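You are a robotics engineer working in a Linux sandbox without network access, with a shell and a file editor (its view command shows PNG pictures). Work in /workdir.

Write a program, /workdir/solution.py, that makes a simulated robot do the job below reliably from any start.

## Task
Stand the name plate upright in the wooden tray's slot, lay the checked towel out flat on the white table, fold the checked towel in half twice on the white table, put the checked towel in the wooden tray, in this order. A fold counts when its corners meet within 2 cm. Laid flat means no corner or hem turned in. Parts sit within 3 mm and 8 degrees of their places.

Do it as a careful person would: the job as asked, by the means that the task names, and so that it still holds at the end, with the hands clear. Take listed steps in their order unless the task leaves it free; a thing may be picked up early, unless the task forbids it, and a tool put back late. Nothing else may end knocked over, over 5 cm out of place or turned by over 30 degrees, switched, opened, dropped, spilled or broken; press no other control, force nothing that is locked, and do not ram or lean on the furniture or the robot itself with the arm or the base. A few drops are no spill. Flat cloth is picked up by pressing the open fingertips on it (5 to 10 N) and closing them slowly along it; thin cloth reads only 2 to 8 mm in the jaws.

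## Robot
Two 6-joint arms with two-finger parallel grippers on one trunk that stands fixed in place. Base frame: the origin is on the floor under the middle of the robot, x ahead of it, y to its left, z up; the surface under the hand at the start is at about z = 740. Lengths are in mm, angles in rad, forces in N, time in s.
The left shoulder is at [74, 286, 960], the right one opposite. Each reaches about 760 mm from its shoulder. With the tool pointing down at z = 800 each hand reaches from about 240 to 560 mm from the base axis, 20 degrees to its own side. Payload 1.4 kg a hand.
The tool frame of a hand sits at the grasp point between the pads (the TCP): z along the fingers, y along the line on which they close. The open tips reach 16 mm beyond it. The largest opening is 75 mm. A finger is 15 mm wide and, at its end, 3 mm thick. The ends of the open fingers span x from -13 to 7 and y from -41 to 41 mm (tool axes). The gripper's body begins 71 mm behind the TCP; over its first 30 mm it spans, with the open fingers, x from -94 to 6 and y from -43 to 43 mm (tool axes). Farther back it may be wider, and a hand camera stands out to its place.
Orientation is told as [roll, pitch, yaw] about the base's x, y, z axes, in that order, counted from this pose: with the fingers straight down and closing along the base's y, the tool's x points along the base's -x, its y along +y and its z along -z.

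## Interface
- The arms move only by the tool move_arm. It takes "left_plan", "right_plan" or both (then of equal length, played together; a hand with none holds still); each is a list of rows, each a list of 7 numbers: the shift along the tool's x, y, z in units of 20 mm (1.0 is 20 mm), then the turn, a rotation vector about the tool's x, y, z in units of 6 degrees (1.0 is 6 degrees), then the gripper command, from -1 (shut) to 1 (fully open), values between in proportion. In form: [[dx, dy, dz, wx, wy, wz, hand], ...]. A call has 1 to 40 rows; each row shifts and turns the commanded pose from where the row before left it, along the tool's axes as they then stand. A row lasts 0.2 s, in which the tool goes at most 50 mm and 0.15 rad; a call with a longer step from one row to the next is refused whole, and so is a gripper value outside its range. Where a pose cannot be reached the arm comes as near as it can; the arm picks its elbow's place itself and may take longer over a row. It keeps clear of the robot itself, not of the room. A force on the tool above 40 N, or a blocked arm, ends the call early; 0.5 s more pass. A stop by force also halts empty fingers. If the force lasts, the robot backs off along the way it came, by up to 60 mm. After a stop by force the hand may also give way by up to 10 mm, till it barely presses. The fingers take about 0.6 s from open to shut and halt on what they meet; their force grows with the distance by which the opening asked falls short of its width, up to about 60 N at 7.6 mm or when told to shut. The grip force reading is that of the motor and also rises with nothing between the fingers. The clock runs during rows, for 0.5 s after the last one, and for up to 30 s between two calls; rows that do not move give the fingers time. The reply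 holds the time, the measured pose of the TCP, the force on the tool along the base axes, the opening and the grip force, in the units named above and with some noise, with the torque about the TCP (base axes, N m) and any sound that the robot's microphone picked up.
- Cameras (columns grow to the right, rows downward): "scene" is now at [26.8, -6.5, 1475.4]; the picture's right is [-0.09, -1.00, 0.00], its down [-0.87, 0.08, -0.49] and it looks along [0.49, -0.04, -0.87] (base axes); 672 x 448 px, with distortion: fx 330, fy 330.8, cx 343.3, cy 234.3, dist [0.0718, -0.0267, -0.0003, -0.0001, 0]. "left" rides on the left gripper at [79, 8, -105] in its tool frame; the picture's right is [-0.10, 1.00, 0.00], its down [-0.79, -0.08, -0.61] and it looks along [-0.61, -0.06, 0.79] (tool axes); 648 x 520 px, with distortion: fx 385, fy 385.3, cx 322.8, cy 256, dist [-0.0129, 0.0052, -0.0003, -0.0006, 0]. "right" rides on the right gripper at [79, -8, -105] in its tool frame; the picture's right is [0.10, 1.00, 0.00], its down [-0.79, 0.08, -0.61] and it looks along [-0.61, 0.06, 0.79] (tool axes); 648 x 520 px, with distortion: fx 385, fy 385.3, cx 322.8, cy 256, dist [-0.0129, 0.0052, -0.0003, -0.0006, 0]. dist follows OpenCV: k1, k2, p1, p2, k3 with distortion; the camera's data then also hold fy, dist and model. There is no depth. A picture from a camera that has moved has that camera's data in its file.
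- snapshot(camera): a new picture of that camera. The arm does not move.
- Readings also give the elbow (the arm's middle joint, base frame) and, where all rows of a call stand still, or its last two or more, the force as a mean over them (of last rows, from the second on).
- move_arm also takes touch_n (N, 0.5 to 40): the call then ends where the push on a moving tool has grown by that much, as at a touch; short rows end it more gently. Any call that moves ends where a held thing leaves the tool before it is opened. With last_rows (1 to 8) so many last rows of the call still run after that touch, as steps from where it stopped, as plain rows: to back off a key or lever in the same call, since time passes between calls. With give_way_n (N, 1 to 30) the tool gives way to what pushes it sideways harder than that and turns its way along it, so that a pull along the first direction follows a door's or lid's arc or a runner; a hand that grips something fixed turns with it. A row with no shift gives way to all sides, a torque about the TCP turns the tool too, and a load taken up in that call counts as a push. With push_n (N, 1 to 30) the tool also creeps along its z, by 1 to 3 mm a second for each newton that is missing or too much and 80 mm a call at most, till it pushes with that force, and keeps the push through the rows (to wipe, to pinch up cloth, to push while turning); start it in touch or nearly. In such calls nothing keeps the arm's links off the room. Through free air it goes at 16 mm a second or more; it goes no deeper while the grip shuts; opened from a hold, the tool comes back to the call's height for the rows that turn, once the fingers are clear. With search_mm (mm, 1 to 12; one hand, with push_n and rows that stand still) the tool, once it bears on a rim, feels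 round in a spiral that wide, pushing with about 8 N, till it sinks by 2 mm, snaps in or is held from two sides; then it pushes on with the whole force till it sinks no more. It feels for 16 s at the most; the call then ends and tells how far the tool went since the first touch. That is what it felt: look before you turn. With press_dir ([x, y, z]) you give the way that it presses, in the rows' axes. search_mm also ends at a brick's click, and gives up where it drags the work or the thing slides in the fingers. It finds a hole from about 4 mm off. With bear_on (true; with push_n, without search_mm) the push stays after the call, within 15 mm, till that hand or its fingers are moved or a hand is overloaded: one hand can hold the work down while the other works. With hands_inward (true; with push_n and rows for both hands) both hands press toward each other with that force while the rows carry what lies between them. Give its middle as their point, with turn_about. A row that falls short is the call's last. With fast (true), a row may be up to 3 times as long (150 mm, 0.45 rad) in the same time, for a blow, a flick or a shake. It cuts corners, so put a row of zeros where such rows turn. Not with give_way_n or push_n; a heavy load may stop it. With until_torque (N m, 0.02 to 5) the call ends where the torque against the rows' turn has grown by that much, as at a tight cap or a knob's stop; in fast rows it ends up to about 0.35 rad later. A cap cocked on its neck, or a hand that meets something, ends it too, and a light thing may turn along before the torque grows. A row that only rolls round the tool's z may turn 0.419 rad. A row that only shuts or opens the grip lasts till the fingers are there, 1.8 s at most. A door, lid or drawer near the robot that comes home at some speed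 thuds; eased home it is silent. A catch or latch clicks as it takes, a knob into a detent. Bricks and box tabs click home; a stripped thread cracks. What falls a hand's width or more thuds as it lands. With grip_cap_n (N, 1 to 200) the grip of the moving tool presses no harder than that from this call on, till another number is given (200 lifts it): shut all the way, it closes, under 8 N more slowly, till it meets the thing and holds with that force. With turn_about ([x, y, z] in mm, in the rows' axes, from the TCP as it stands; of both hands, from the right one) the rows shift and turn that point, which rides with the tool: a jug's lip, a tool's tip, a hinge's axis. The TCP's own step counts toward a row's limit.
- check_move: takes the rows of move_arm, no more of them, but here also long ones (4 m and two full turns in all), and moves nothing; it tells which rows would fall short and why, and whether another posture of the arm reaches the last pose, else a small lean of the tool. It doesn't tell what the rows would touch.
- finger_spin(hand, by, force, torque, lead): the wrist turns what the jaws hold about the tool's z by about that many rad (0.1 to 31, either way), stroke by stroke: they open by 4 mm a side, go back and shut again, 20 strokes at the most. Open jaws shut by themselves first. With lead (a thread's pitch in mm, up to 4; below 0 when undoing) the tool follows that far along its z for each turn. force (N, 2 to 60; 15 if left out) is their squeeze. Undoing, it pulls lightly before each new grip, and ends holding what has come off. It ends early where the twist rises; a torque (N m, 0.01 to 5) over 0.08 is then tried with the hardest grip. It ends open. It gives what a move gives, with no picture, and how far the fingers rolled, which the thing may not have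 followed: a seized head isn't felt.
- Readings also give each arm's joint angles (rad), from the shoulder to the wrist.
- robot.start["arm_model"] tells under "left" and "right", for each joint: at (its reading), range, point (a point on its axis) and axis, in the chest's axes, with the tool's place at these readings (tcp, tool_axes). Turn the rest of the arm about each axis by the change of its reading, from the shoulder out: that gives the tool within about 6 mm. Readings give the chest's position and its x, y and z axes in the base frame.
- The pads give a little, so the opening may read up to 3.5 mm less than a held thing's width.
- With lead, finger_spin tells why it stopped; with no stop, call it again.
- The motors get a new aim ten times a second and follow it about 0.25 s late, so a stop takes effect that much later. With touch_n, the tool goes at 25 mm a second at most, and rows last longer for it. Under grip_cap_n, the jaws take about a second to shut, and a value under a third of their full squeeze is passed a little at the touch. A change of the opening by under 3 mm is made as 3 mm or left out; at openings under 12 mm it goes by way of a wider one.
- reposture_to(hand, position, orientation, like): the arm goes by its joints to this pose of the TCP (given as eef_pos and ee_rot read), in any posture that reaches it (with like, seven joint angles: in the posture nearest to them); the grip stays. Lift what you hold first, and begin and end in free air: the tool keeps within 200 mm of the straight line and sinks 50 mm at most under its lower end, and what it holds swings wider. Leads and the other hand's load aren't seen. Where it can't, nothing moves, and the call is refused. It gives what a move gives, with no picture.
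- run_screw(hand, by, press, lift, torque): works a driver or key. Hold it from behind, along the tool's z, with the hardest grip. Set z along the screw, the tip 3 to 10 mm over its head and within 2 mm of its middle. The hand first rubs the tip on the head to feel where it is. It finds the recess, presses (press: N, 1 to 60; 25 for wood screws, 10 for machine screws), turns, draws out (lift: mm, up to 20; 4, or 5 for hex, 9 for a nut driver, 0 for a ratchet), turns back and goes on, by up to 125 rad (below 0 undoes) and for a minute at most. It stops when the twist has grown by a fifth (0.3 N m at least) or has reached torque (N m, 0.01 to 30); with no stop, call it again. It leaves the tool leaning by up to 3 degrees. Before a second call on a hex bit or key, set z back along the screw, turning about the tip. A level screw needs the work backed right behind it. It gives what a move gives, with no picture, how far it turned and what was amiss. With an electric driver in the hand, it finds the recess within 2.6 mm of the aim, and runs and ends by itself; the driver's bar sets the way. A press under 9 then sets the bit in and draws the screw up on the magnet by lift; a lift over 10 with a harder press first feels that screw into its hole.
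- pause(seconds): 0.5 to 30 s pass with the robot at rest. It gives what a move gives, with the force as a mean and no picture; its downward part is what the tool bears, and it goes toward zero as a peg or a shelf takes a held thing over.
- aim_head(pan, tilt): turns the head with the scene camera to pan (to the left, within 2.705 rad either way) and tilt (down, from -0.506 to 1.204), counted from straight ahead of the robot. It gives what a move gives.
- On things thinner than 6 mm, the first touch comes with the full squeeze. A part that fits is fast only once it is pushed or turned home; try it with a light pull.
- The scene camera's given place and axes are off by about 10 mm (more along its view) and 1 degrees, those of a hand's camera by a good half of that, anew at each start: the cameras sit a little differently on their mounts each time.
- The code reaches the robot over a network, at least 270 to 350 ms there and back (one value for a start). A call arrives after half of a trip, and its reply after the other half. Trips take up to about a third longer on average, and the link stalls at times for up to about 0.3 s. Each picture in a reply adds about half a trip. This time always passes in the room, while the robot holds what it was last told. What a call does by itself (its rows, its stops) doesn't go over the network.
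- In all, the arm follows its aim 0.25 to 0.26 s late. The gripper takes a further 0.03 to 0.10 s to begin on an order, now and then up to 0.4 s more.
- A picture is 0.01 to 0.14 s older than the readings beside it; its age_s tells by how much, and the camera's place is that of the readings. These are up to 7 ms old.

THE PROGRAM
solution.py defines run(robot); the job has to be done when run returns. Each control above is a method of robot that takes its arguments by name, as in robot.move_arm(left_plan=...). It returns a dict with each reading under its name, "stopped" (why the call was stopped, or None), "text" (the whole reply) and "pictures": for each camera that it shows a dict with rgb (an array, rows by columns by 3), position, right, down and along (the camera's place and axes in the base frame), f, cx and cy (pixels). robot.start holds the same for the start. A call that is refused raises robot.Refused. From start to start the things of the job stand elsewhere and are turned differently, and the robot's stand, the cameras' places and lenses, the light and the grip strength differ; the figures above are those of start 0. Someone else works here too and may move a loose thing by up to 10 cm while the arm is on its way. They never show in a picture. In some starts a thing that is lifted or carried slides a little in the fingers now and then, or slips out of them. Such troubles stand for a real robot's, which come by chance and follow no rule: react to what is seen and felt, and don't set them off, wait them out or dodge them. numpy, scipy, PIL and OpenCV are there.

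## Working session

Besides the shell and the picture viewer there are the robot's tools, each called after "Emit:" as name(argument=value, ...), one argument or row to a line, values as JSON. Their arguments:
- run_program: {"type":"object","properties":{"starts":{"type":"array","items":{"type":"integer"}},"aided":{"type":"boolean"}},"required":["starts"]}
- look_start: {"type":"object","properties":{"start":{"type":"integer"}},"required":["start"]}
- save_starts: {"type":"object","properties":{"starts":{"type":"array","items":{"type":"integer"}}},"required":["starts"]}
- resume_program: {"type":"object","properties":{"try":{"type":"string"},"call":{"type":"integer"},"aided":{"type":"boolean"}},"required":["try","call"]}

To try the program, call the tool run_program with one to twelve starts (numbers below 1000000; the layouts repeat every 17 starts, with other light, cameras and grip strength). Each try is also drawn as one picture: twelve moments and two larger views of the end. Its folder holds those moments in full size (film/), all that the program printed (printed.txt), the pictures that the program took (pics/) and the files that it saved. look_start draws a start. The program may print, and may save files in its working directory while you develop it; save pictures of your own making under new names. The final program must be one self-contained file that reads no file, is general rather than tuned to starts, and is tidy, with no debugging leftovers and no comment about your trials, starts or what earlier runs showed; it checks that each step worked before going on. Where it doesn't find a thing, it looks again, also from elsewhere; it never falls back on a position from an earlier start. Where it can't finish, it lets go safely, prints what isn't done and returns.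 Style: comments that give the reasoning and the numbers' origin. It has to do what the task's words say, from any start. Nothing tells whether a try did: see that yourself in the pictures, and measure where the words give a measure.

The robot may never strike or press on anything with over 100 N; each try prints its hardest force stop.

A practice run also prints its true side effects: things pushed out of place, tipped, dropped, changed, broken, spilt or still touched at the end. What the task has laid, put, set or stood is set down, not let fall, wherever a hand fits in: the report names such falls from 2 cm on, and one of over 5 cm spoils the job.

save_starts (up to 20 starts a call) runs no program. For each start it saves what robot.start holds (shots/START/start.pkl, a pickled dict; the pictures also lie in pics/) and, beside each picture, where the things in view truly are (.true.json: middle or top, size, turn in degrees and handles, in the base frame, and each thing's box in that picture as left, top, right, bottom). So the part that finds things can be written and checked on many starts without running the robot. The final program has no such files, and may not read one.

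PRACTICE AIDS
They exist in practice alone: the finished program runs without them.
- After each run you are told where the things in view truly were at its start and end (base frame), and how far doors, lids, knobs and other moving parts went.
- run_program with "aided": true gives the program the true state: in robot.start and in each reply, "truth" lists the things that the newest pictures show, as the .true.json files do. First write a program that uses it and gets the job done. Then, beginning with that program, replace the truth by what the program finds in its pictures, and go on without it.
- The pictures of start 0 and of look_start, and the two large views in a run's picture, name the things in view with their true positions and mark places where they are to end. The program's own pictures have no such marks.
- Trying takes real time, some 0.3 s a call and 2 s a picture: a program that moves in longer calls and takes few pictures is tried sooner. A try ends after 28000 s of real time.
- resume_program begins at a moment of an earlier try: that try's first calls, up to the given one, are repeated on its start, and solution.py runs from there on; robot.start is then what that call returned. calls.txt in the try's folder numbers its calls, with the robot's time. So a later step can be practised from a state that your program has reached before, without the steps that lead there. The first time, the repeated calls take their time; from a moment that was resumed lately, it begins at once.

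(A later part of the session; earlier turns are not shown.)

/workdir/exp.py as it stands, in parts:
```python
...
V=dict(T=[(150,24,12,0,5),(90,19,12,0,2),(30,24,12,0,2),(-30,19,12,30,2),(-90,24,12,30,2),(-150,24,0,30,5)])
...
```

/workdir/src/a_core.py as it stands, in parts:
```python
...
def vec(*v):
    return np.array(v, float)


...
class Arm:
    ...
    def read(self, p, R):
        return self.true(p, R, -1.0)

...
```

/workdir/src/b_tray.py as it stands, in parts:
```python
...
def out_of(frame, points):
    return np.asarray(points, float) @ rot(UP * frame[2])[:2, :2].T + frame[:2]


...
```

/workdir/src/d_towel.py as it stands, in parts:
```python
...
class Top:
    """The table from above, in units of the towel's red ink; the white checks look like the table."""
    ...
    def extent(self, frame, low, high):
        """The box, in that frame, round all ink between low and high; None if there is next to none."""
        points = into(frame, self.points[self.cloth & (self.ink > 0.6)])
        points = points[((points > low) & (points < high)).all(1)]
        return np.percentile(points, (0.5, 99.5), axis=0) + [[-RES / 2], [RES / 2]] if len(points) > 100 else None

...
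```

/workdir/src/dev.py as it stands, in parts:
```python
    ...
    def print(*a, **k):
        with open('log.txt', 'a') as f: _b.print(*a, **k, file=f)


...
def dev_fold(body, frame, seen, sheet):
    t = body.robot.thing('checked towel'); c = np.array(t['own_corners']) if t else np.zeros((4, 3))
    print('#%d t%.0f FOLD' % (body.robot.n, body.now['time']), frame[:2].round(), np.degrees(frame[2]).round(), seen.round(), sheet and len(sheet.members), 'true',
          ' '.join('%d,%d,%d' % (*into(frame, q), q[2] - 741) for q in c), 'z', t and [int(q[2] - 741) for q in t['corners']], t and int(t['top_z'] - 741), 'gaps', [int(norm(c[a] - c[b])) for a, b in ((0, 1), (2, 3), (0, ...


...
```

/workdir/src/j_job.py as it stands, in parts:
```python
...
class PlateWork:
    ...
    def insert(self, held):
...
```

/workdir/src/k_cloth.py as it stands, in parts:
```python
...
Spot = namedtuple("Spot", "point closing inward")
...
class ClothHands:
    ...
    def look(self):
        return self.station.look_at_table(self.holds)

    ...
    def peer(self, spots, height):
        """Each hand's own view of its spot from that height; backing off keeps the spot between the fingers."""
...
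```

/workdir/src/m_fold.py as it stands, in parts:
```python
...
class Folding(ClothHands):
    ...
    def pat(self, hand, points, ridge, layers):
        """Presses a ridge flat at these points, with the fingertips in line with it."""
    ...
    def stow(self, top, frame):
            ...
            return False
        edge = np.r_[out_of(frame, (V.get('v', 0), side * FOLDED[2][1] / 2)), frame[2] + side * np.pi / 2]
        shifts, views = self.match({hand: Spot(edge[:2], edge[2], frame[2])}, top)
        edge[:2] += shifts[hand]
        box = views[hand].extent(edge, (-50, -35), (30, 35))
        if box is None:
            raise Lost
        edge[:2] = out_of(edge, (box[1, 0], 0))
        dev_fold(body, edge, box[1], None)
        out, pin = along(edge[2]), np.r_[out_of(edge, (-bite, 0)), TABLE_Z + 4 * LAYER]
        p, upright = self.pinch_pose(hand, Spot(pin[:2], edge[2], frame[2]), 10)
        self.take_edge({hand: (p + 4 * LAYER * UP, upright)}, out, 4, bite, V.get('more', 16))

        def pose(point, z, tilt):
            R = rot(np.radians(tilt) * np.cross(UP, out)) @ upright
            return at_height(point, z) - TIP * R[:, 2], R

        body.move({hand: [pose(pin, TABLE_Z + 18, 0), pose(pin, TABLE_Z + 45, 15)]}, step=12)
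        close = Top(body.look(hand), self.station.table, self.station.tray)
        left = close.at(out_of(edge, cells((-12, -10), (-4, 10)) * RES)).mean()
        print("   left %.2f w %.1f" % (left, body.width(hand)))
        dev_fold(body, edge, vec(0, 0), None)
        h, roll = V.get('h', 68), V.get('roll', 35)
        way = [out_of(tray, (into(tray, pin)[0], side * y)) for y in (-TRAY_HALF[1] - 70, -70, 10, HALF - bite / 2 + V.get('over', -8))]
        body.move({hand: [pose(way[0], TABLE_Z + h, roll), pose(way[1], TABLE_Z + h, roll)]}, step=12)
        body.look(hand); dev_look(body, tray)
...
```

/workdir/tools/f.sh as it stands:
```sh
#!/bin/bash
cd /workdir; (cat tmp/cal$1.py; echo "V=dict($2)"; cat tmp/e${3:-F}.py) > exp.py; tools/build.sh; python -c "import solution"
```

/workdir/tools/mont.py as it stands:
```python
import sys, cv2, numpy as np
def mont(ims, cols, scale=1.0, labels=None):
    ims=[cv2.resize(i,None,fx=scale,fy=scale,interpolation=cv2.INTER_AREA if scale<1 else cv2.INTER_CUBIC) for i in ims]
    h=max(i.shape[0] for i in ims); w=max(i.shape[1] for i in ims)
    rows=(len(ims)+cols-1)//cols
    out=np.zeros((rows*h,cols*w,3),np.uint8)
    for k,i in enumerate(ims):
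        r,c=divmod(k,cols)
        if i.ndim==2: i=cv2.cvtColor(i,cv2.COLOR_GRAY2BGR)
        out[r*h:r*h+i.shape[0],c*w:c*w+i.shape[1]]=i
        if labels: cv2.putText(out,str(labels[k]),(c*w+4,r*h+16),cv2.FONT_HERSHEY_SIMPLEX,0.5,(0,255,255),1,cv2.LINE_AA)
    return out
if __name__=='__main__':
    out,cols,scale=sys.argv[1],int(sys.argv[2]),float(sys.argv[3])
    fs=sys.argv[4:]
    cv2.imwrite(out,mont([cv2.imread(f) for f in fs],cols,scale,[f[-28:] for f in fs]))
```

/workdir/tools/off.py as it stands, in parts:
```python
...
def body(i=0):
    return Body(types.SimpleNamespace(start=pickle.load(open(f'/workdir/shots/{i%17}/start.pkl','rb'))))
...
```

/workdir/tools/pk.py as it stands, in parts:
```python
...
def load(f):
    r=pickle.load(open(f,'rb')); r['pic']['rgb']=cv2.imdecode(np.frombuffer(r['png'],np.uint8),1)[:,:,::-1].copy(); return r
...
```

View /workdir/tmp/a.png

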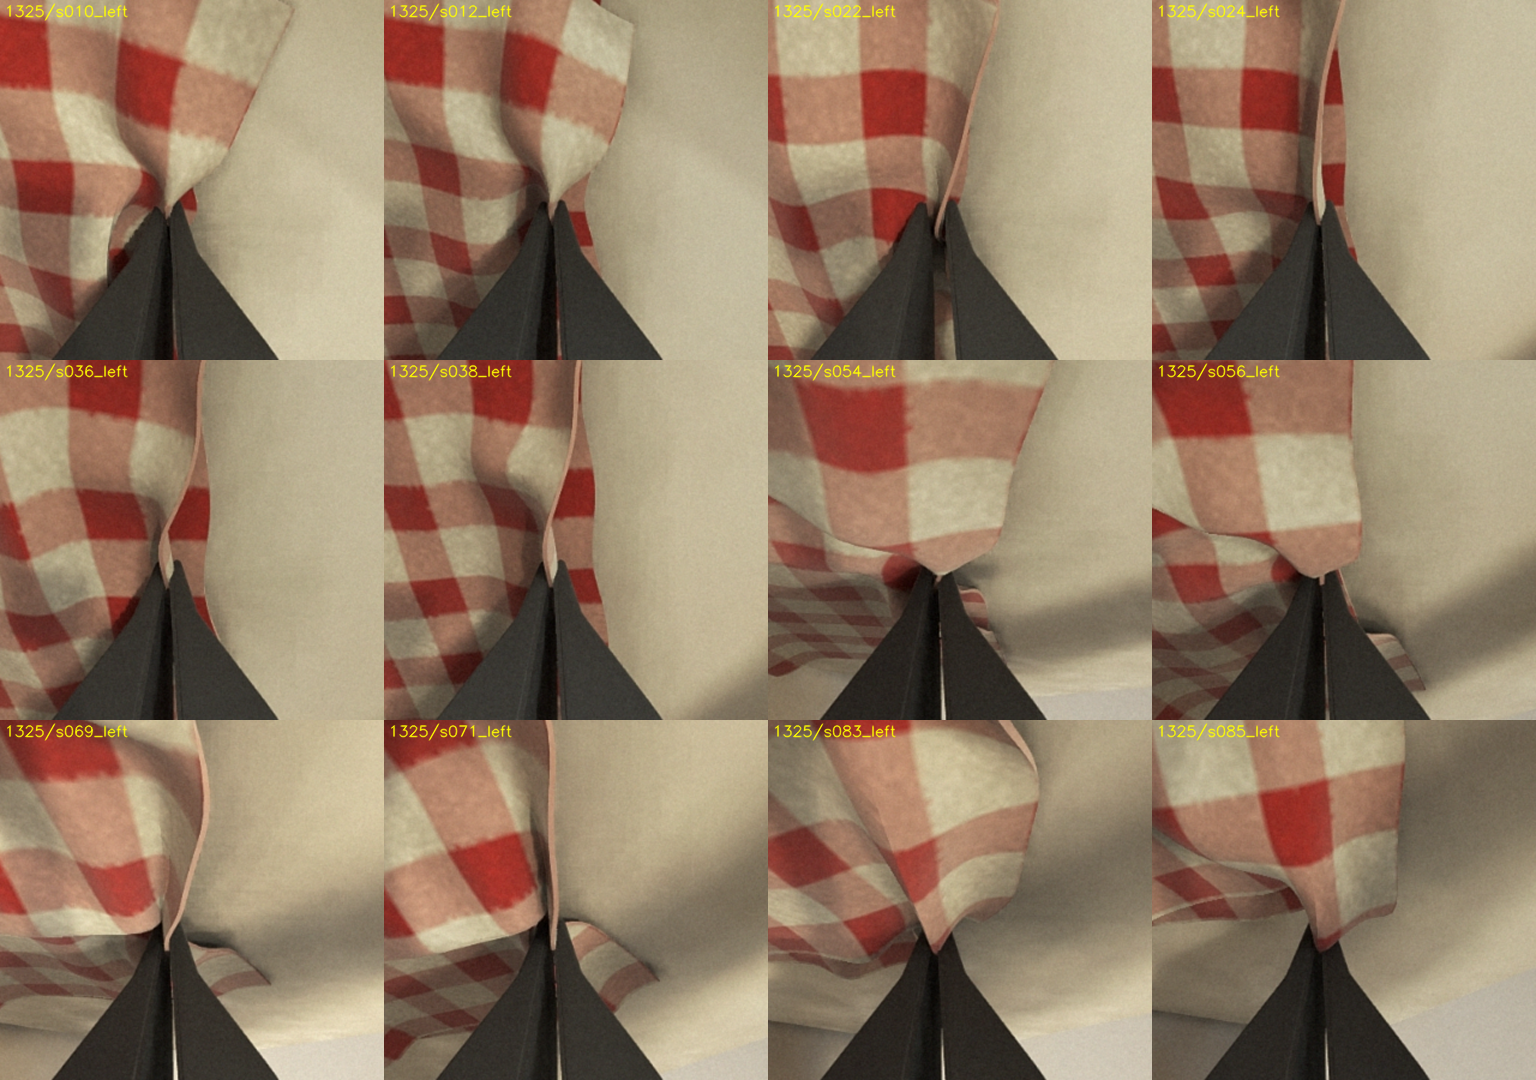

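```bash
cd /workdir; for r in 118 119 120 124 125 126 131; do echo "== $r"; grep -h FOLD runs/${r}_start*/log.txt | cut -c1-200; done
```

```text
== 118
#2 t330 FOLD [446. 153.] 90.0 [436. 159.] 44 true -220,-70,2 -219,-69,0 217,-67,0 212,-68,3 z [0, 10, 4, 2] 10 gaps [2, 5, 433, 437, 438, 432]
#8 t352 FOLD [ 506. -111.] 145.0 [435. 159.] 44 true -214,-76,2 -213,-74,0 219,-68,0 214,-70,2 z [0, 6, 0, 2] 6 gaps [3, 5, 428, 432, 434, 427]
#11 t359 FOLD [328.   6.] 145.0 [ -3. 156.] None true -427,-81,2 -426,-79,0 6,-74,0 1,-76,2 z [0, 6, 0, 2] 6 gaps [3, 5, 428, 432, 434, 427]
#21 t381 FOLD [0. 0.] 0.0 [0. 0.] None true 278,79,19 251,76,11 249,71,418 246,72,424 z [19, 434, 433, 30] 439 gaps [28, 6, 406, 407, 400, 413]
#23 t389 FOLD [0. 0.] 0.0 [0. 0.] None true 309,91,0 297,80,0 601,71,166 599,72,172 z [0, 0, 172, 156] 187 gaps [16, 6, 337, 346, 336, 347]
#26 t393 FOLD [294.  11.] 179.0 [  1. 150.] None true -13,-80,0 -1,-69,0 -108,-63,99 -108,-63,107 z [0, 0, 15, 4] 123 gaps [16, 8, 143, 145, 137, 150]
#32 t403 FOLD [294.  11.] 179.0 [0. 0.] None true -11,-79,0 0,-68,0 -2,-65,2 -5,-66,5 z [15, 0, 0, 11] 25 gaps [16, 4, 15, 4, 16, 8]
#38 t421 FOLD [294.  11.] 179.0 [0. 0.] None true -10,-79,0 0,-69,0 0,-66,2 -2,-71,3 z [15, 0, 0, 11] 16 gaps [14, 5, 11, 3, 17, 4]
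== 119
#5 t382 FOLD [0. 0.] 0.0 [0. 0.] None true 269,62,5 242,58,0 238,64,405 235,63,412 z [5, 420, 348, 8] 424 gaps [27, 7, 408, 405, 401, 412]
#7 t384 FOLD [0. 0.] 0.0 [0. 0.] None true 272,58,0 245,54,0 279,65,379 277,63,387 z [352, 8, 26, 0] 399 gaps [27, 8, 387, 380, 379, 388]
#9 t386 FOLD [0. 0.] 0.0 [0. 0.] None true 276,63,2 250,53,0 318,66,364 316,65,372 z [337, 6, 17, 258] 383 gaps [27, 8, 372, 370, 364, 378]
#11 t388 FOLD [0. 0.] 0.0 [0. 0.] None true 294,62,1 260,54,0 357,66,349 355,65,356 z [321, 7, 18, 242] 368 gaps [34, 7, 360, 362, 353, 368]
#13 t391 FOLD [0. 0.] 0.0 [0. 0.] None true 320,70,0 271,59,0 458,66,297 456,64,305 z [284, 0, 0, 279] 316 gaps [50, 8, 334, 351, 327, 356]
#15 t394 FOLD [0. 0.] 0.0 [0. 0.] None true 341,75,0 293,65,0 550,66,226 547,64,233 z [213, 0, 0, 206] 245 gaps [49, 7, 311, 342, 307, 344]
#17 t397 FOLD [0. 0.] 0.0 [0. 0.] None true 367,78,0 319,69,0 649,67,148 644,66,155 z [137, 0, 0, 142] 167 gaps [48, 8, 317, 361, 318, 360]
== 120
#5 t382 FOLD [0. 0.] 0.0 [0. 0.] None true 272,66,19 252,58,10 239,63,419 235,60,428 z [19, 434, 360, 21] 437 gaps [23, 10, 410, 409, 401, 418]
#7 t384 FOLD [0. 0.] 0.0 [0. 0.] None true 284,66,0 253,58,0 280,64,394 277,62,404 z [180, 25, 399, 21] 414 gaps [32, 10, 404, 394, 394, 404]
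#9 t386 FOLD [0. 0.] 0.0 [0. 0.] None true 287,78,0 256,64,0 318,66,381 315,63,390 z [57, 0, 0, 39] 400 gaps [34, 9, 391, 386, 382, 394]
#11 t388 FOLD [0. 0.] 0.0 [0. 0.] None true 292,78,0 266,65,0 357,66,366 355,63,376 z [340, 0, 0, 117] 385 gaps [29, 10, 381, 377, 371, 386]
#13 t391 FOLD [0. 0.] 0.0 [0. 0.] None true 301,77,0 286,65,0 458,65,310 456,63,320 z [283, 0, 0, 310] 329 gaps [19, 10, 355, 354, 347, 362]
#15 t394 FOLD [0. 0.] 0.0 [0. 0.] None true 319,78,0 308,68,0 552,65,239 549,62,249 z [214, 0, 0, 237] 258 gaps [14, 10, 339, 341, 334, 346]
#17 t398 FOLD [0. 0.] 0.0 [0. 0.] None true 343,82,0 333,72,0 649,67,161 644,64,170 z [152, 0, 0, 144] 179 gaps [14, 10, 346, 354, 346, 354]
== 124
#35 t338 FOLD [457.  53.] -92.0 [434. 165.] 44 true 223,-77,0 221,-81,1 -216,-85,3 -211,-83,0 z [0, 3, 1, 6] 10 gaps [4, 6, 435, 438, 440, 433]
#41 t358 FOLD [522. 155.] -142.0 [434. 160.] 44 true 223,-78,0 221,-82,1 -207,-86,3 -202,-85,0 z [3, 1, 6, 0] 10 gaps [4, 5, 425, 429, 430, 424]
#44 t364 FOLD [346.  22.] -142.0 [ -4. 155.] None true 3,-74,0 1,-77,1 -427,-83,3 -422,-82,0 z [3, 1, 6, 0] 10 gaps [4, 5, 425, 429, 430, 424]
#55 t389 FOLD [0. 0.] 0.0 [0. 0.] None true 241,64,420 240,71,424 227,96,19 194,75,16 z [19, 16, 425, 26] 437 gaps [8, 39, 406, 405, 402, 410]
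#57 t397 FOLD [0. 0.] 0.0 [0. 0.] None true 651,65,164 649,71,167 354,97,0 347,82,4 z [0, 0, 170, 153] 185 gaps [7, 17, 343, 339, 340, 343]
#60 t402 FOLD [338.  12.] -179.0 [ 16. 153.] None true -117,-52,97 -117,-59,101 -17,-83,0 -10,-69,4 z [0, 0, 1, 12] 115 gaps [8, 16, 142, 143, 142, 144]
#66 t412 FOLD [338.  12.] -179.0 [0. 0.] None true -25,-71,2 -21,-79,6 -15,-83,0 -7,-69,2 z [0, 0, 11, 13] 20 gaps [9, 16, 18, 9, 15, 17]
#70 t428 FOLD [338.  12.] -179.0 [0. 0.] None true -14,-75,2 -14,-82,2 -15,-83,0 -7,-70,1 z [0, 17, 11, 12] 18 gaps [7, 15, 8, 2, 8, 13]
#72 t433 FOLD [454.   7.] -5.0 [220. 159.] 20 true -109,71,2 -109,78,2 -108,79,0 -115,65,1 z [0, 17, 11, 12] 18 gaps [7, 15, 8, 2, 8, 13]
#78 t451 FOLD [ 479. -165.] -1.0 [220. 160.] 20 true -107,74,2 -109,81,2 -108,82,0 -115,68,2 z [12, 0, 18, 11] 19 gaps [7, 15, 10, 2, 8, 14]
#82 t457 FOLD [ 480. -241.] -91.0 [ 0. 35.] None true -150,-109,2 -157,-111,2 -158,-110,0 -144,-117,2 z [12, 0, 18, 11] 19 gaps [7, 15, 10, 2, 8, 14]
#91 t473 FOLD [ 480. -241.] -91.0 [0. 0.] None true -167,-104,2 -175,-105,3 -176,-104,0 -162,-112,1 z [0, 21, 18, 8] 43 gaps [8, 16, 9, 3, 9, 14]
#94 t477 FOLD [ 470. -422.] -0.0 [0. 0.] None true -94,349,2 -94,357,3 -94,358,0 -102,344,1 z [0, 20, 7, 8] 36 gaps [8, 16, 9, 3, 9, 15]
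#96 t480 FOLD [ 470. -422.] -0.0 [0. 0.] None true -94,349,2 -94,357,3 -94,358,0 -102,344,1 z [0, 20, 7, 8] 36 gaps [8, 16, 9, 3, 9, 15]
#102 t491 FOLD [ 470. -422.] -0.0 [0. 0.] None true -94,349,2 -94,357,3 -94,358,0 -102,344,1 z [0, 20, 7, 8] 36 gaps [8, 16, 9, 3, 9, 15]
== 125
#2 t453 FOLD [ 479. -165.] -1.0 [220. 160.] 20 true -107,74,2 -109,81,2 -108,82,0 -115,68,2 z [12, 0, 18, 11] 19 gaps [7, 15, 10, 2, 8, 14]
#6 t459 FOLD [ 480. -241.] -91.0 [-2. 35.] None true -150,-109,2 -157,-111,2 -158,-110,0 -144,-117,2 z [12, 0, 18, 11] 19 gaps [7, 15, 10, 2, 8, 14]
#14 t470 FOLD [ 480. -181.] -91.0 [ 56.  11.   4. -32.  -3.] None true -86,-108,2 -94,-109,3 -95,-108,0 -81,-115,2 z [12, 0, 18, 11] 19 gaps [8, 15, 8, 3, 9, 14]
#16 t471 FOLD [ 480. -181.] -91.0 [ 45.  11.   4. -27.  -3.] None true -84,-108,2 -92,-110,3 -93,-108,0 -79,-116,2 z [12, 0, 19, 12] 27 gaps [8, 16, 9, 3, 9, 14]
#18 t473 FOLD [ 480. -181.] -91.0 [ 34.  11.   5. -20.  -3.] None true -85,-109,2 -92,-110,3 -94,-109,0 -79,-116,1 z [12, 0, 19, 16] 32 gaps [7, 16, 9, 3, 9, 14]
#20 t475 FOLD [ 480. -181.] -91.0 [ 25.  12.   5. -15.  -2.] None true -85,-109,2 -92,-110,3 -93,-109,0 -79,-116,1 z [11, 0, 23, 23] 33 gaps [7, 15, 9, 3, 8, 14]
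#22 t476 FOLD [ 480. -181.] -91.0 [ 16.  12.   5. -11.  -2.] None true -84,-109,2 -92,-110,3 -93,-109,0 -79,-116,2 z [11, 0, 26, 27] 38 gaps [8, 15, 8, 3, 9, 14]
#25 t481 FOLD [ 480. -241.] -91.0 [0. 0.] None true -154,-116,2 -161,-118,3 -163,-117,0 -148,-123,2 z [9, 0, 31, 46] 78 gaps [7, 16, 9, 3, 9, 13]
#28 t486 FOLD [ 470. -422.] -0.0 [0. 0.] None true -100,167,1 -99,171,1 -98,182,0 -105,164,2 z [0, 22, 57, 19] 98 gaps [4, 19, 5, 11, 15, 9]
#30 t489 FOLD [ 470. -422.] -0.0 [0. 0.] None true -104,133,29 -104,136,30 -99,141,2 -107,131,27 z [2, 12, 41, 48] 87 gaps [3, 28, 4, 28, 28, 6]
#36 t499 FOLD [ 470. -422.] -0.0 [0. 0.] None true -111,38,7 -110,41,8 -107,61,6 -114,36,6 z [23, 6, 17, 13] 43 gaps [3, 25, 3, 20, 23, 6]
== 126
#2 t453 FOLD [ 478. -164.] -1.0 [220. 161.] 20 true -107,74,2 -109,81,2 -108,82,0 -115,68,2 z [12, 0, 18, 11] 19 gaps [7, 15, 10, 2, 8, 14]
#6 t458 FOLD [ 412. -241.] -91.0 [-0. 35.] None true -151,-41,2 -158,-43,2 -159,-42,0 -145,-49,2 z [12, 0, 18, 11] 19 gaps [7, 15, 10, 2, 8, 14]
#15 t474 FOLD [ 412. -241.] -91.0 [0. 0.] None true -160,-43,2 -164,-42,4 -174,-40,0 -157,-49,1 z [0, 83, 23, 7] 85 gaps [4, 19, 6, 10, 14, 10]
#18 t479 FOLD [ 470. -422.] -0.0 [0. 0.] None true -119,148,2 -116,151,2 -138,167,0 -125,145,2 z [0, 0, 97, 60] 101 gaps [4, 25, 6, 27, 26, 10]
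#20 t483 FOLD [ 470. -422.] -0.0 [0. 0.] None true -124,33,10 -123,35,12 -138,55,17 -129,30,9 z [19, 17, 64, 9] 66 gaps [3, 27, 5, 25, 27, 8]
#26 t492 FOLD [ 470. -422.] -0.0 [0. 0.] None true -127,35,10 -127,37,11 -138,54,17 -132,32,9 z [10, 17, 32, 6] 40 gaps [2, 24, 5, 21, 23, 7]
== 131
#34 t340 FOLD [0. 0.] 0.0 [ 364.  219.  366. -102.] None true 502,-154,2 501,-155,1 499,283,0 502,277,4 z [0, 8, 13, 2] 15 gaps [1, 7, 431, 438, 437, 432]
#41 t374 FOLD [430.  66.] -90.0 [435. 158.] 44 true 219,72,2 220,71,1 -217,68,0 -211,70,4 z [0, 6, 7, 2] 9 gaps [1, 7, 431, 438, 437, 432]
#47 t393 FOLD [519. 155.] -142.0 [437. 157.] 44 true 222,72,2 223,71,1 -215,67,0 -209,68,3 z [6, 6, 2, 0] 9 gaps [1, 7, 431, 438, 437, 432]
#50 t399 FOLD [343.  20.] -142.0 [ -1. 159.] None true 1,74,2 2,74,1 -435,73,0 -429,75,3 z [6, 6, 2, 0] 9 gaps [1, 7, 431, 438, 437, 432]
#62 t424 FOLD [0. 0.] 0.0 [0. 0.] None true 228,-61,432 235,-64,419 210,-30,3 252,-53,17 z [17, 16, 422, 376] 447 gaps [15, 49, 415, 418, 430, 402]
#64 t433 FOLD [0. 0.] 0.0 [0. 0.] None true 639,-66,179 646,-69,167 323,-49,3 347,-76,0 z [154, 14, 0, 155] 193 gaps [14, 36, 342, 362, 362, 342]
#67 t437 FOLD [331.   5.] -186.0 [  2. 150.] None true -127,58,112 -127,61,98 1,54,3 -24,78,0 z [14, 0, 15, 12] 128 gaps [14, 36, 153, 160, 169, 143]
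#73 t448 FOLD [331.   5.] -186.0 [0. 0.] None true -3,71,22 -4,68,1 10,50,0 -14,76,0 z [12, 22, 0, 19] 24 gaps [21, 36, 24, 23, 34, 12]
#77 t463 FOLD [331.   5.] -186.0 [0. 0.] None true 0,74,16 0,72,0 11,49,0 -14,76,0 z [12, 16, 0, 18] 21 gaps [16, 37, 21, 26, 31, 14]
#79 t468 FOLD [438.   1.] 176.0 [224. 170.] 20 true 109,78,16 108,76,0 120,53,0 94,81,0 z [12, 16, 0, 18] 21 gaps [16, 37, 21, 26, 31, 14]
#88 t491 FOLD [ 461. -143.] 55.0 [217. 175.] 20 true 103,84,16 103,80,0 115,58,0 91,86,0 z [16, 0, 18, 12] 22 gaps [16, 37, 20, 25, 32, 13]
#95 t508 FOLD [ 471. -160.] 16.0 [220. 171.] 21 true 101,82,17 101,79,0 113,57,0 89,84,0 z [17, 0, 18, 12] 21 gaps [17, 36, 20, 25, 33, 13]
#101 t523 FOLD [ 476. -162.] 2.0 [223. 169.] 21 true 100,80,17 100,77,0 112,55,0 88,83,0 z [17, 0, 18, 12] 21 gaps [17, 36, 20, 25, 32, 13]
#105 t529 FOLD [ 481. -242.] -88.0 [ 1. 36.] None true -160,98,17 -157,97,0 -134,110,0 -162,86,0 z [17, 0, 18, 12] 21 gaps [17, 36, 20, 25, 32, 13]
#113 t546 FOLD [ 481. -242.] -88.0 [0. 0.] None true -142,109,11 -146,106,0 -122,117,0 -155,96,0 z [0, 0, 60, 41] 79 gaps [12, 38, 20, 26, 24, 12]
#116 t550 FOLD [ 470. -422.] -0.0 [0. 0.] None true 102,152,15 97,165,1 110,147,4 96,170,0 z [0, 14, 73, 47] 98 gaps [19, 28, 24, 23, 14, 5]
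#118 t553 FOLD [ 470. -422.] -0.0 [0. 0.] None true 110,132,31 104,142,16 118,128,25 94,148,0 z [16, 22, 65, 41] 91 gaps [19, 40, 38, 21, 10, 20]
#122 t561 FOLD [ 470. -422.] -0.0 [0. 0.] None true 110,58,13 95,75,6 107,61,6 57,94,12 z [6, 13, 18, 10] 36 gaps [24, 60, 64, 19, 8, 42]
#128 t578 FOLD [ 470. -422.] -0.0 [0. 0.] None true 111,58,13 95,75,6 107,61,6 57,94,12 z [6, 10, 17, 11] 34 gaps [25, 60, 65, 19, 8, 42]
```

```bash
cd /workdir; ls runs/125_start5/ runs/125_start5/film | head -60; cat tools/big.py | head -20; cat tools/pk.py | head -30; cat runs/125_start5/log.txt | cut -c1-160 | tail -22
```

```text
runs/125_start5/:
cal.pkl
calls.txt
film
film.png
log.txt
pics
printed.txt
s002_scene.pkl
s004_right.pkl
s006_right.pkl
s014_right.pkl
s016_right.pkl
s018_right.pkl
s020_right.pkl
s022_right.pkl
s025_right.pkl
s027_right.pkl
s028_scene.pkl
s030_right.pkl
s034_right.pkl
s036_scene.pkl
solution.py

runs/125_start5/film:
00_280s.png
01_295s.png
02_312s.png
03_351s.png
04_372s.png
05_397s.png
06_421s.png
07_446s.png
08_453s.png
09_487s.png
10_499s.png
11_500s.png
"""big.py out res cols run:start:call ... : top views centred on the towel"""
import sys; sys.path.insert(0,'/workdir/tools')
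from off import *
out,res,cols=sys.argv[1],float(sys.argv[2]),int(sys.argv[3]); ims=[]; cache={}
for a in sys.argv[4:]:
    run,i,k=a.split(':'); i=int(i); k=int(k)
    if (run,i) not in cache: cache[run,i]=tried(run,i)
    b,vs,t=cache[run,i]; k=k if k>=0 else [n for n,v in vs.items() if v.camera=='scene'][k]; v=vs[k]; tw=thing(v.rec,'checked towel'); tc=np.array(tw['own_corners'])
    c=at_height((tc.min(0)+tc.max(0))/2,741.5); im=plane(v,c,vec(0,-1,0),vec(-1,0,0),260,200,res)
    im=np.clip(im*(215/np.percentile(im.max(2),90)),0,255).astype(np.uint8)
    for q in tc:
        z=q[2]; q=v.on_level(v.project(q),741.5)-c; q=(int((260-q[1])/res),int((200-q[0])/res))
        cv2.circle(im,q,2,(255,0,0),-1); cv2.putText(im,'%d'%(z-741),(q[0]+4,q[1]+12),0,0.4,(255,0,0),1)
    cv2.putText(im,'%s:%d #%d %s'%(run,i,k,tw['lies_open']),(3,13),0,0.45,(0,0,0),1,cv2.LINE_AA); ims.append(im)
cv2.imwrite(out,mont(ims,cols))
import sys,pickle,glob,cv2,numpy as np
sys.path.insert(0,'/workdir/tools')
from mont import mont
def load(f):
    r=pickle.load(open(f,'rb')); r['pic']['rgb']=cv2.imdecode(np.frombuffer(r['png'],np.uint8),1)[:,:,::-1].copy(); return r
def thing(r,name):
    for t in r['truth'] or []:
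        if t['name']==name: return t
if __name__=='__main__':
    out,cols,scale=sys.argv[1],int(sys.argv[2]),float(sys.argv[3]); fs=sys.argv[4:]
    cv2.imwrite(out,mont([load(f)['pic']['rgb'][:,:,::-1].copy() for f in fs],cols,scale,[f[5:][-34:-4] for f in fs]))
#2 t453 FOLD [ 479. -165.] -1.0 [220. 160.] 20 true -107,74,2 -109,81,2 -108,82,0 -115,68,2 z [12, 0, 18, 11] 19 gaps [7, 15, 10, 2, 8, 14]
   offset [0. 4.] 0.97 240
   offset [2. 4.] 0.96 70
#6 t459 FOLD [ 480. -241.] -91.0 [-2. 35.] None true -150,-109,2 -157,-111,2 -158,-110,0 -144,-117,2 z [12, 0, 18, 11] 19 gaps [7, 15, 10, 2, 8, 14]
   miss [-0.1]
   level r 0.35
   level r 0.39
   level r 0.20
   level r -0.28
#14 t470 FOLD [ 480. -181.] -91.0 [ 56.  11.   4. -32.  -3.] None true -86,-108,2 -94,-109,3 -95,-108,0 -81,-115,2 z [12, 0, 18, 11] 19 gaps [8, 15, 8, 3, 9, 14
#16 t471 FOLD [ 480. -181.] -91.0 [ 45.  11.   4. -27.  -3.] None true -84,-108,2 -92,-110,3 -93,-108,0 -79,-116,2 z [12, 0, 19, 12] 27 gaps [8, 16, 9, 3, 9, 14
#18 t473 FOLD [ 480. -181.] -91.0 [ 34.  11.   5. -20.  -3.] None true -85,-109,2 -92,-110,3 -94,-109,0 -79,-116,1 z [12, 0, 19, 16] 32 gaps [7, 16, 9, 3, 9, 14
#20 t475 FOLD [ 480. -181.] -91.0 [ 25.  12.   5. -15.  -2.] None true -85,-109,2 -92,-110,3 -93,-109,0 -79,-116,1 z [11, 0, 23, 23] 33 gaps [7, 15, 9, 3, 8, 14
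#22 t476 FOLD [ 480. -181.] -91.0 [ 16.  12.   5. -11.  -2.] None true -84,-109,2 -92,-110,3 -93,-109,0 -79,-116,2 z [11, 0, 26, 27] 38 gaps [8, 15, 8, 3, 9, 14
#23 edge [('r', 10.1, array([ 6.4, -7.3, -1.8]))]
   left 0.05 w 9.8
#25 t481 FOLD [ 480. -241.] -91.0 [0. 0.] None true -154,-116,2 -161,-118,3 -163,-117,0 -148,-123,2 z [9, 0, 31, 46] 78 gaps [7, 16, 9, 3, 9, 13]
#28 t486 FOLD [ 470. -422.] -0.0 [0. 0.] None true -100,167,1 -99,171,1 -98,182,0 -105,164,2 z [0, 22, 57, 19] 98 gaps [4, 19, 5, 11, 15, 9]
#30 t489 FOLD [ 470. -422.] -0.0 [0. 0.] None true -104,133,29 -104,136,30 -99,141,2 -107,131,27 z [2, 12, 41, 48] 87 gaps [3, 28, 4, 28, 28, 6]
   laid [array([ 2. , -1.7,  0.1])]
#36 t499 FOLD [ 470. -422.] -0.0 [0. 0.] None true -111,38,7 -110,41,8 -107,61,6 -114,36,6 z [23, 6, 17, 13] 43 gaps [3, 25, 3, 20, 23, 6]
```

```bash
cd /workdir; R=runs/125_start5; python - <<'E'
import sys; sys.path.insert(0,'tools')
from pk import *
R='runs/125_start5/'
ims=[load(R+f)['pic']['rgb'][:,:,::-1].copy() for f in ('s006_right.pkl','s025_right.pkl','s027_right.pkl','s030_right.pkl','s034_right.pkl')]
for f in ('s028_scene.pkl','s036_scene.pkl'):
    im=load(R+f)['pic']['rgb'][:,:,::-1]
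    ims.append(cv2.resize(im[90:330,330:630],(648,520),interpolation=cv2.INTER_CUBIC))
for f in ('09_487s.png',):
    im=cv2.imread(R+'film/'+f); print(im.shape); ims.append(cv2.resize(im,(648,520)))
cv2.imwrite('tmp/a.png',mont(ims,4,0.75))
E
```

```text
(400, 640, 3)
```

View /workdir/tmp/a.png

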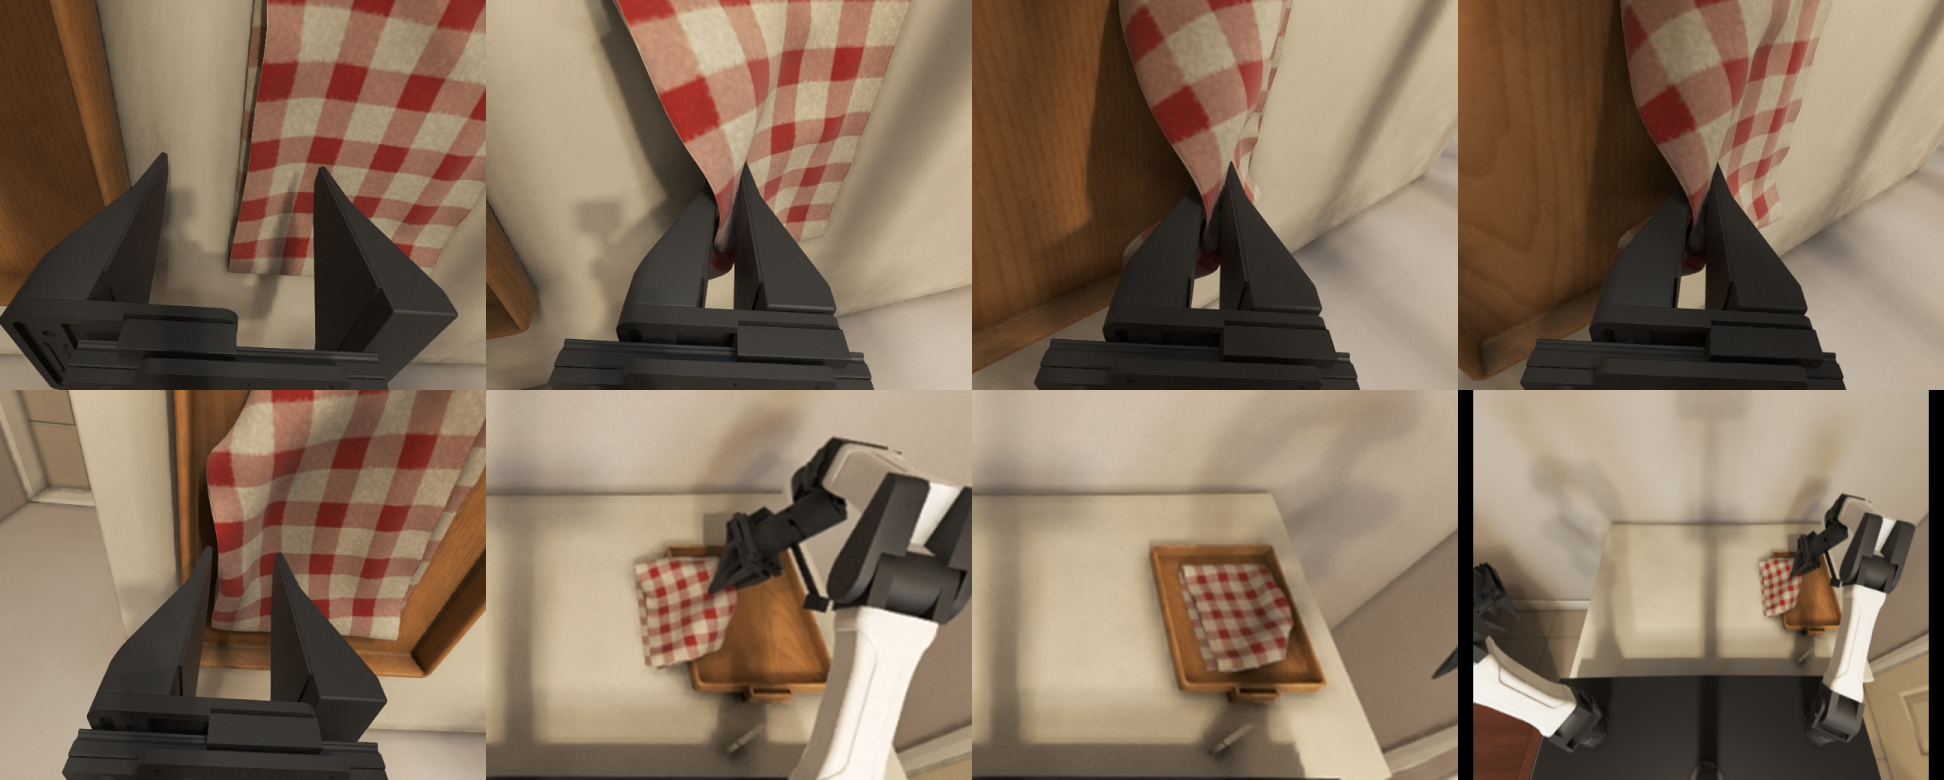

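```bash
cd /workdir; cat tmp/eF.py; python - <<'E'
s=open('src/m_fold.py').read()
s=s.replace("""        dev_fold(body, edge, box[1], None)
        out, pin = along""","""        dev_fold(body, edge, box[1], None)
        for back in V.get('iron2', ()):
            self.pat(hand, [out_of(edge, (-back, side * x)) for x in (-45, 20, 85)], frame[2], 4)
            box = Top(self.body.look(hand), self.station.table, self.station.tray).extent(edge, (-50, -35), (30, 35))
            dev_fold(body, edge, vec(0, 0), None)
        if V.get('iron2'):
            box = self.peer({hand: Spot(edge[:2], edge[2], frame[2])}, 30)[hand].extent(edge, (-50, -35), (30, 35))
            edge[:2] = out_of(edge, (box[1, 0], 0))
            dev_fold(body, edge, box[1], None)
        out, pin = along""")
open('src/m_fold.py','w').write(s)
E
tools/f.sh 57_5 "a=2,toward=0,iron2=(9,),once=1"
```

```text
def run(robot):
    global BITE; BITE=V.get("B",BITE)
    r,s=resumed(robot,CAL); f=Folding(s); b=s.body
    try: f.run(V.get('a',0),rad(V.get('toward',0)),V.get('way',1),V.get('z',3))
    except Exception as e: blame(e); say('not done', repr(e))
    say(V,''.join(l for l in open('log.txt') if 'offset' not in l and 'level' not in l)[-5500:])
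```

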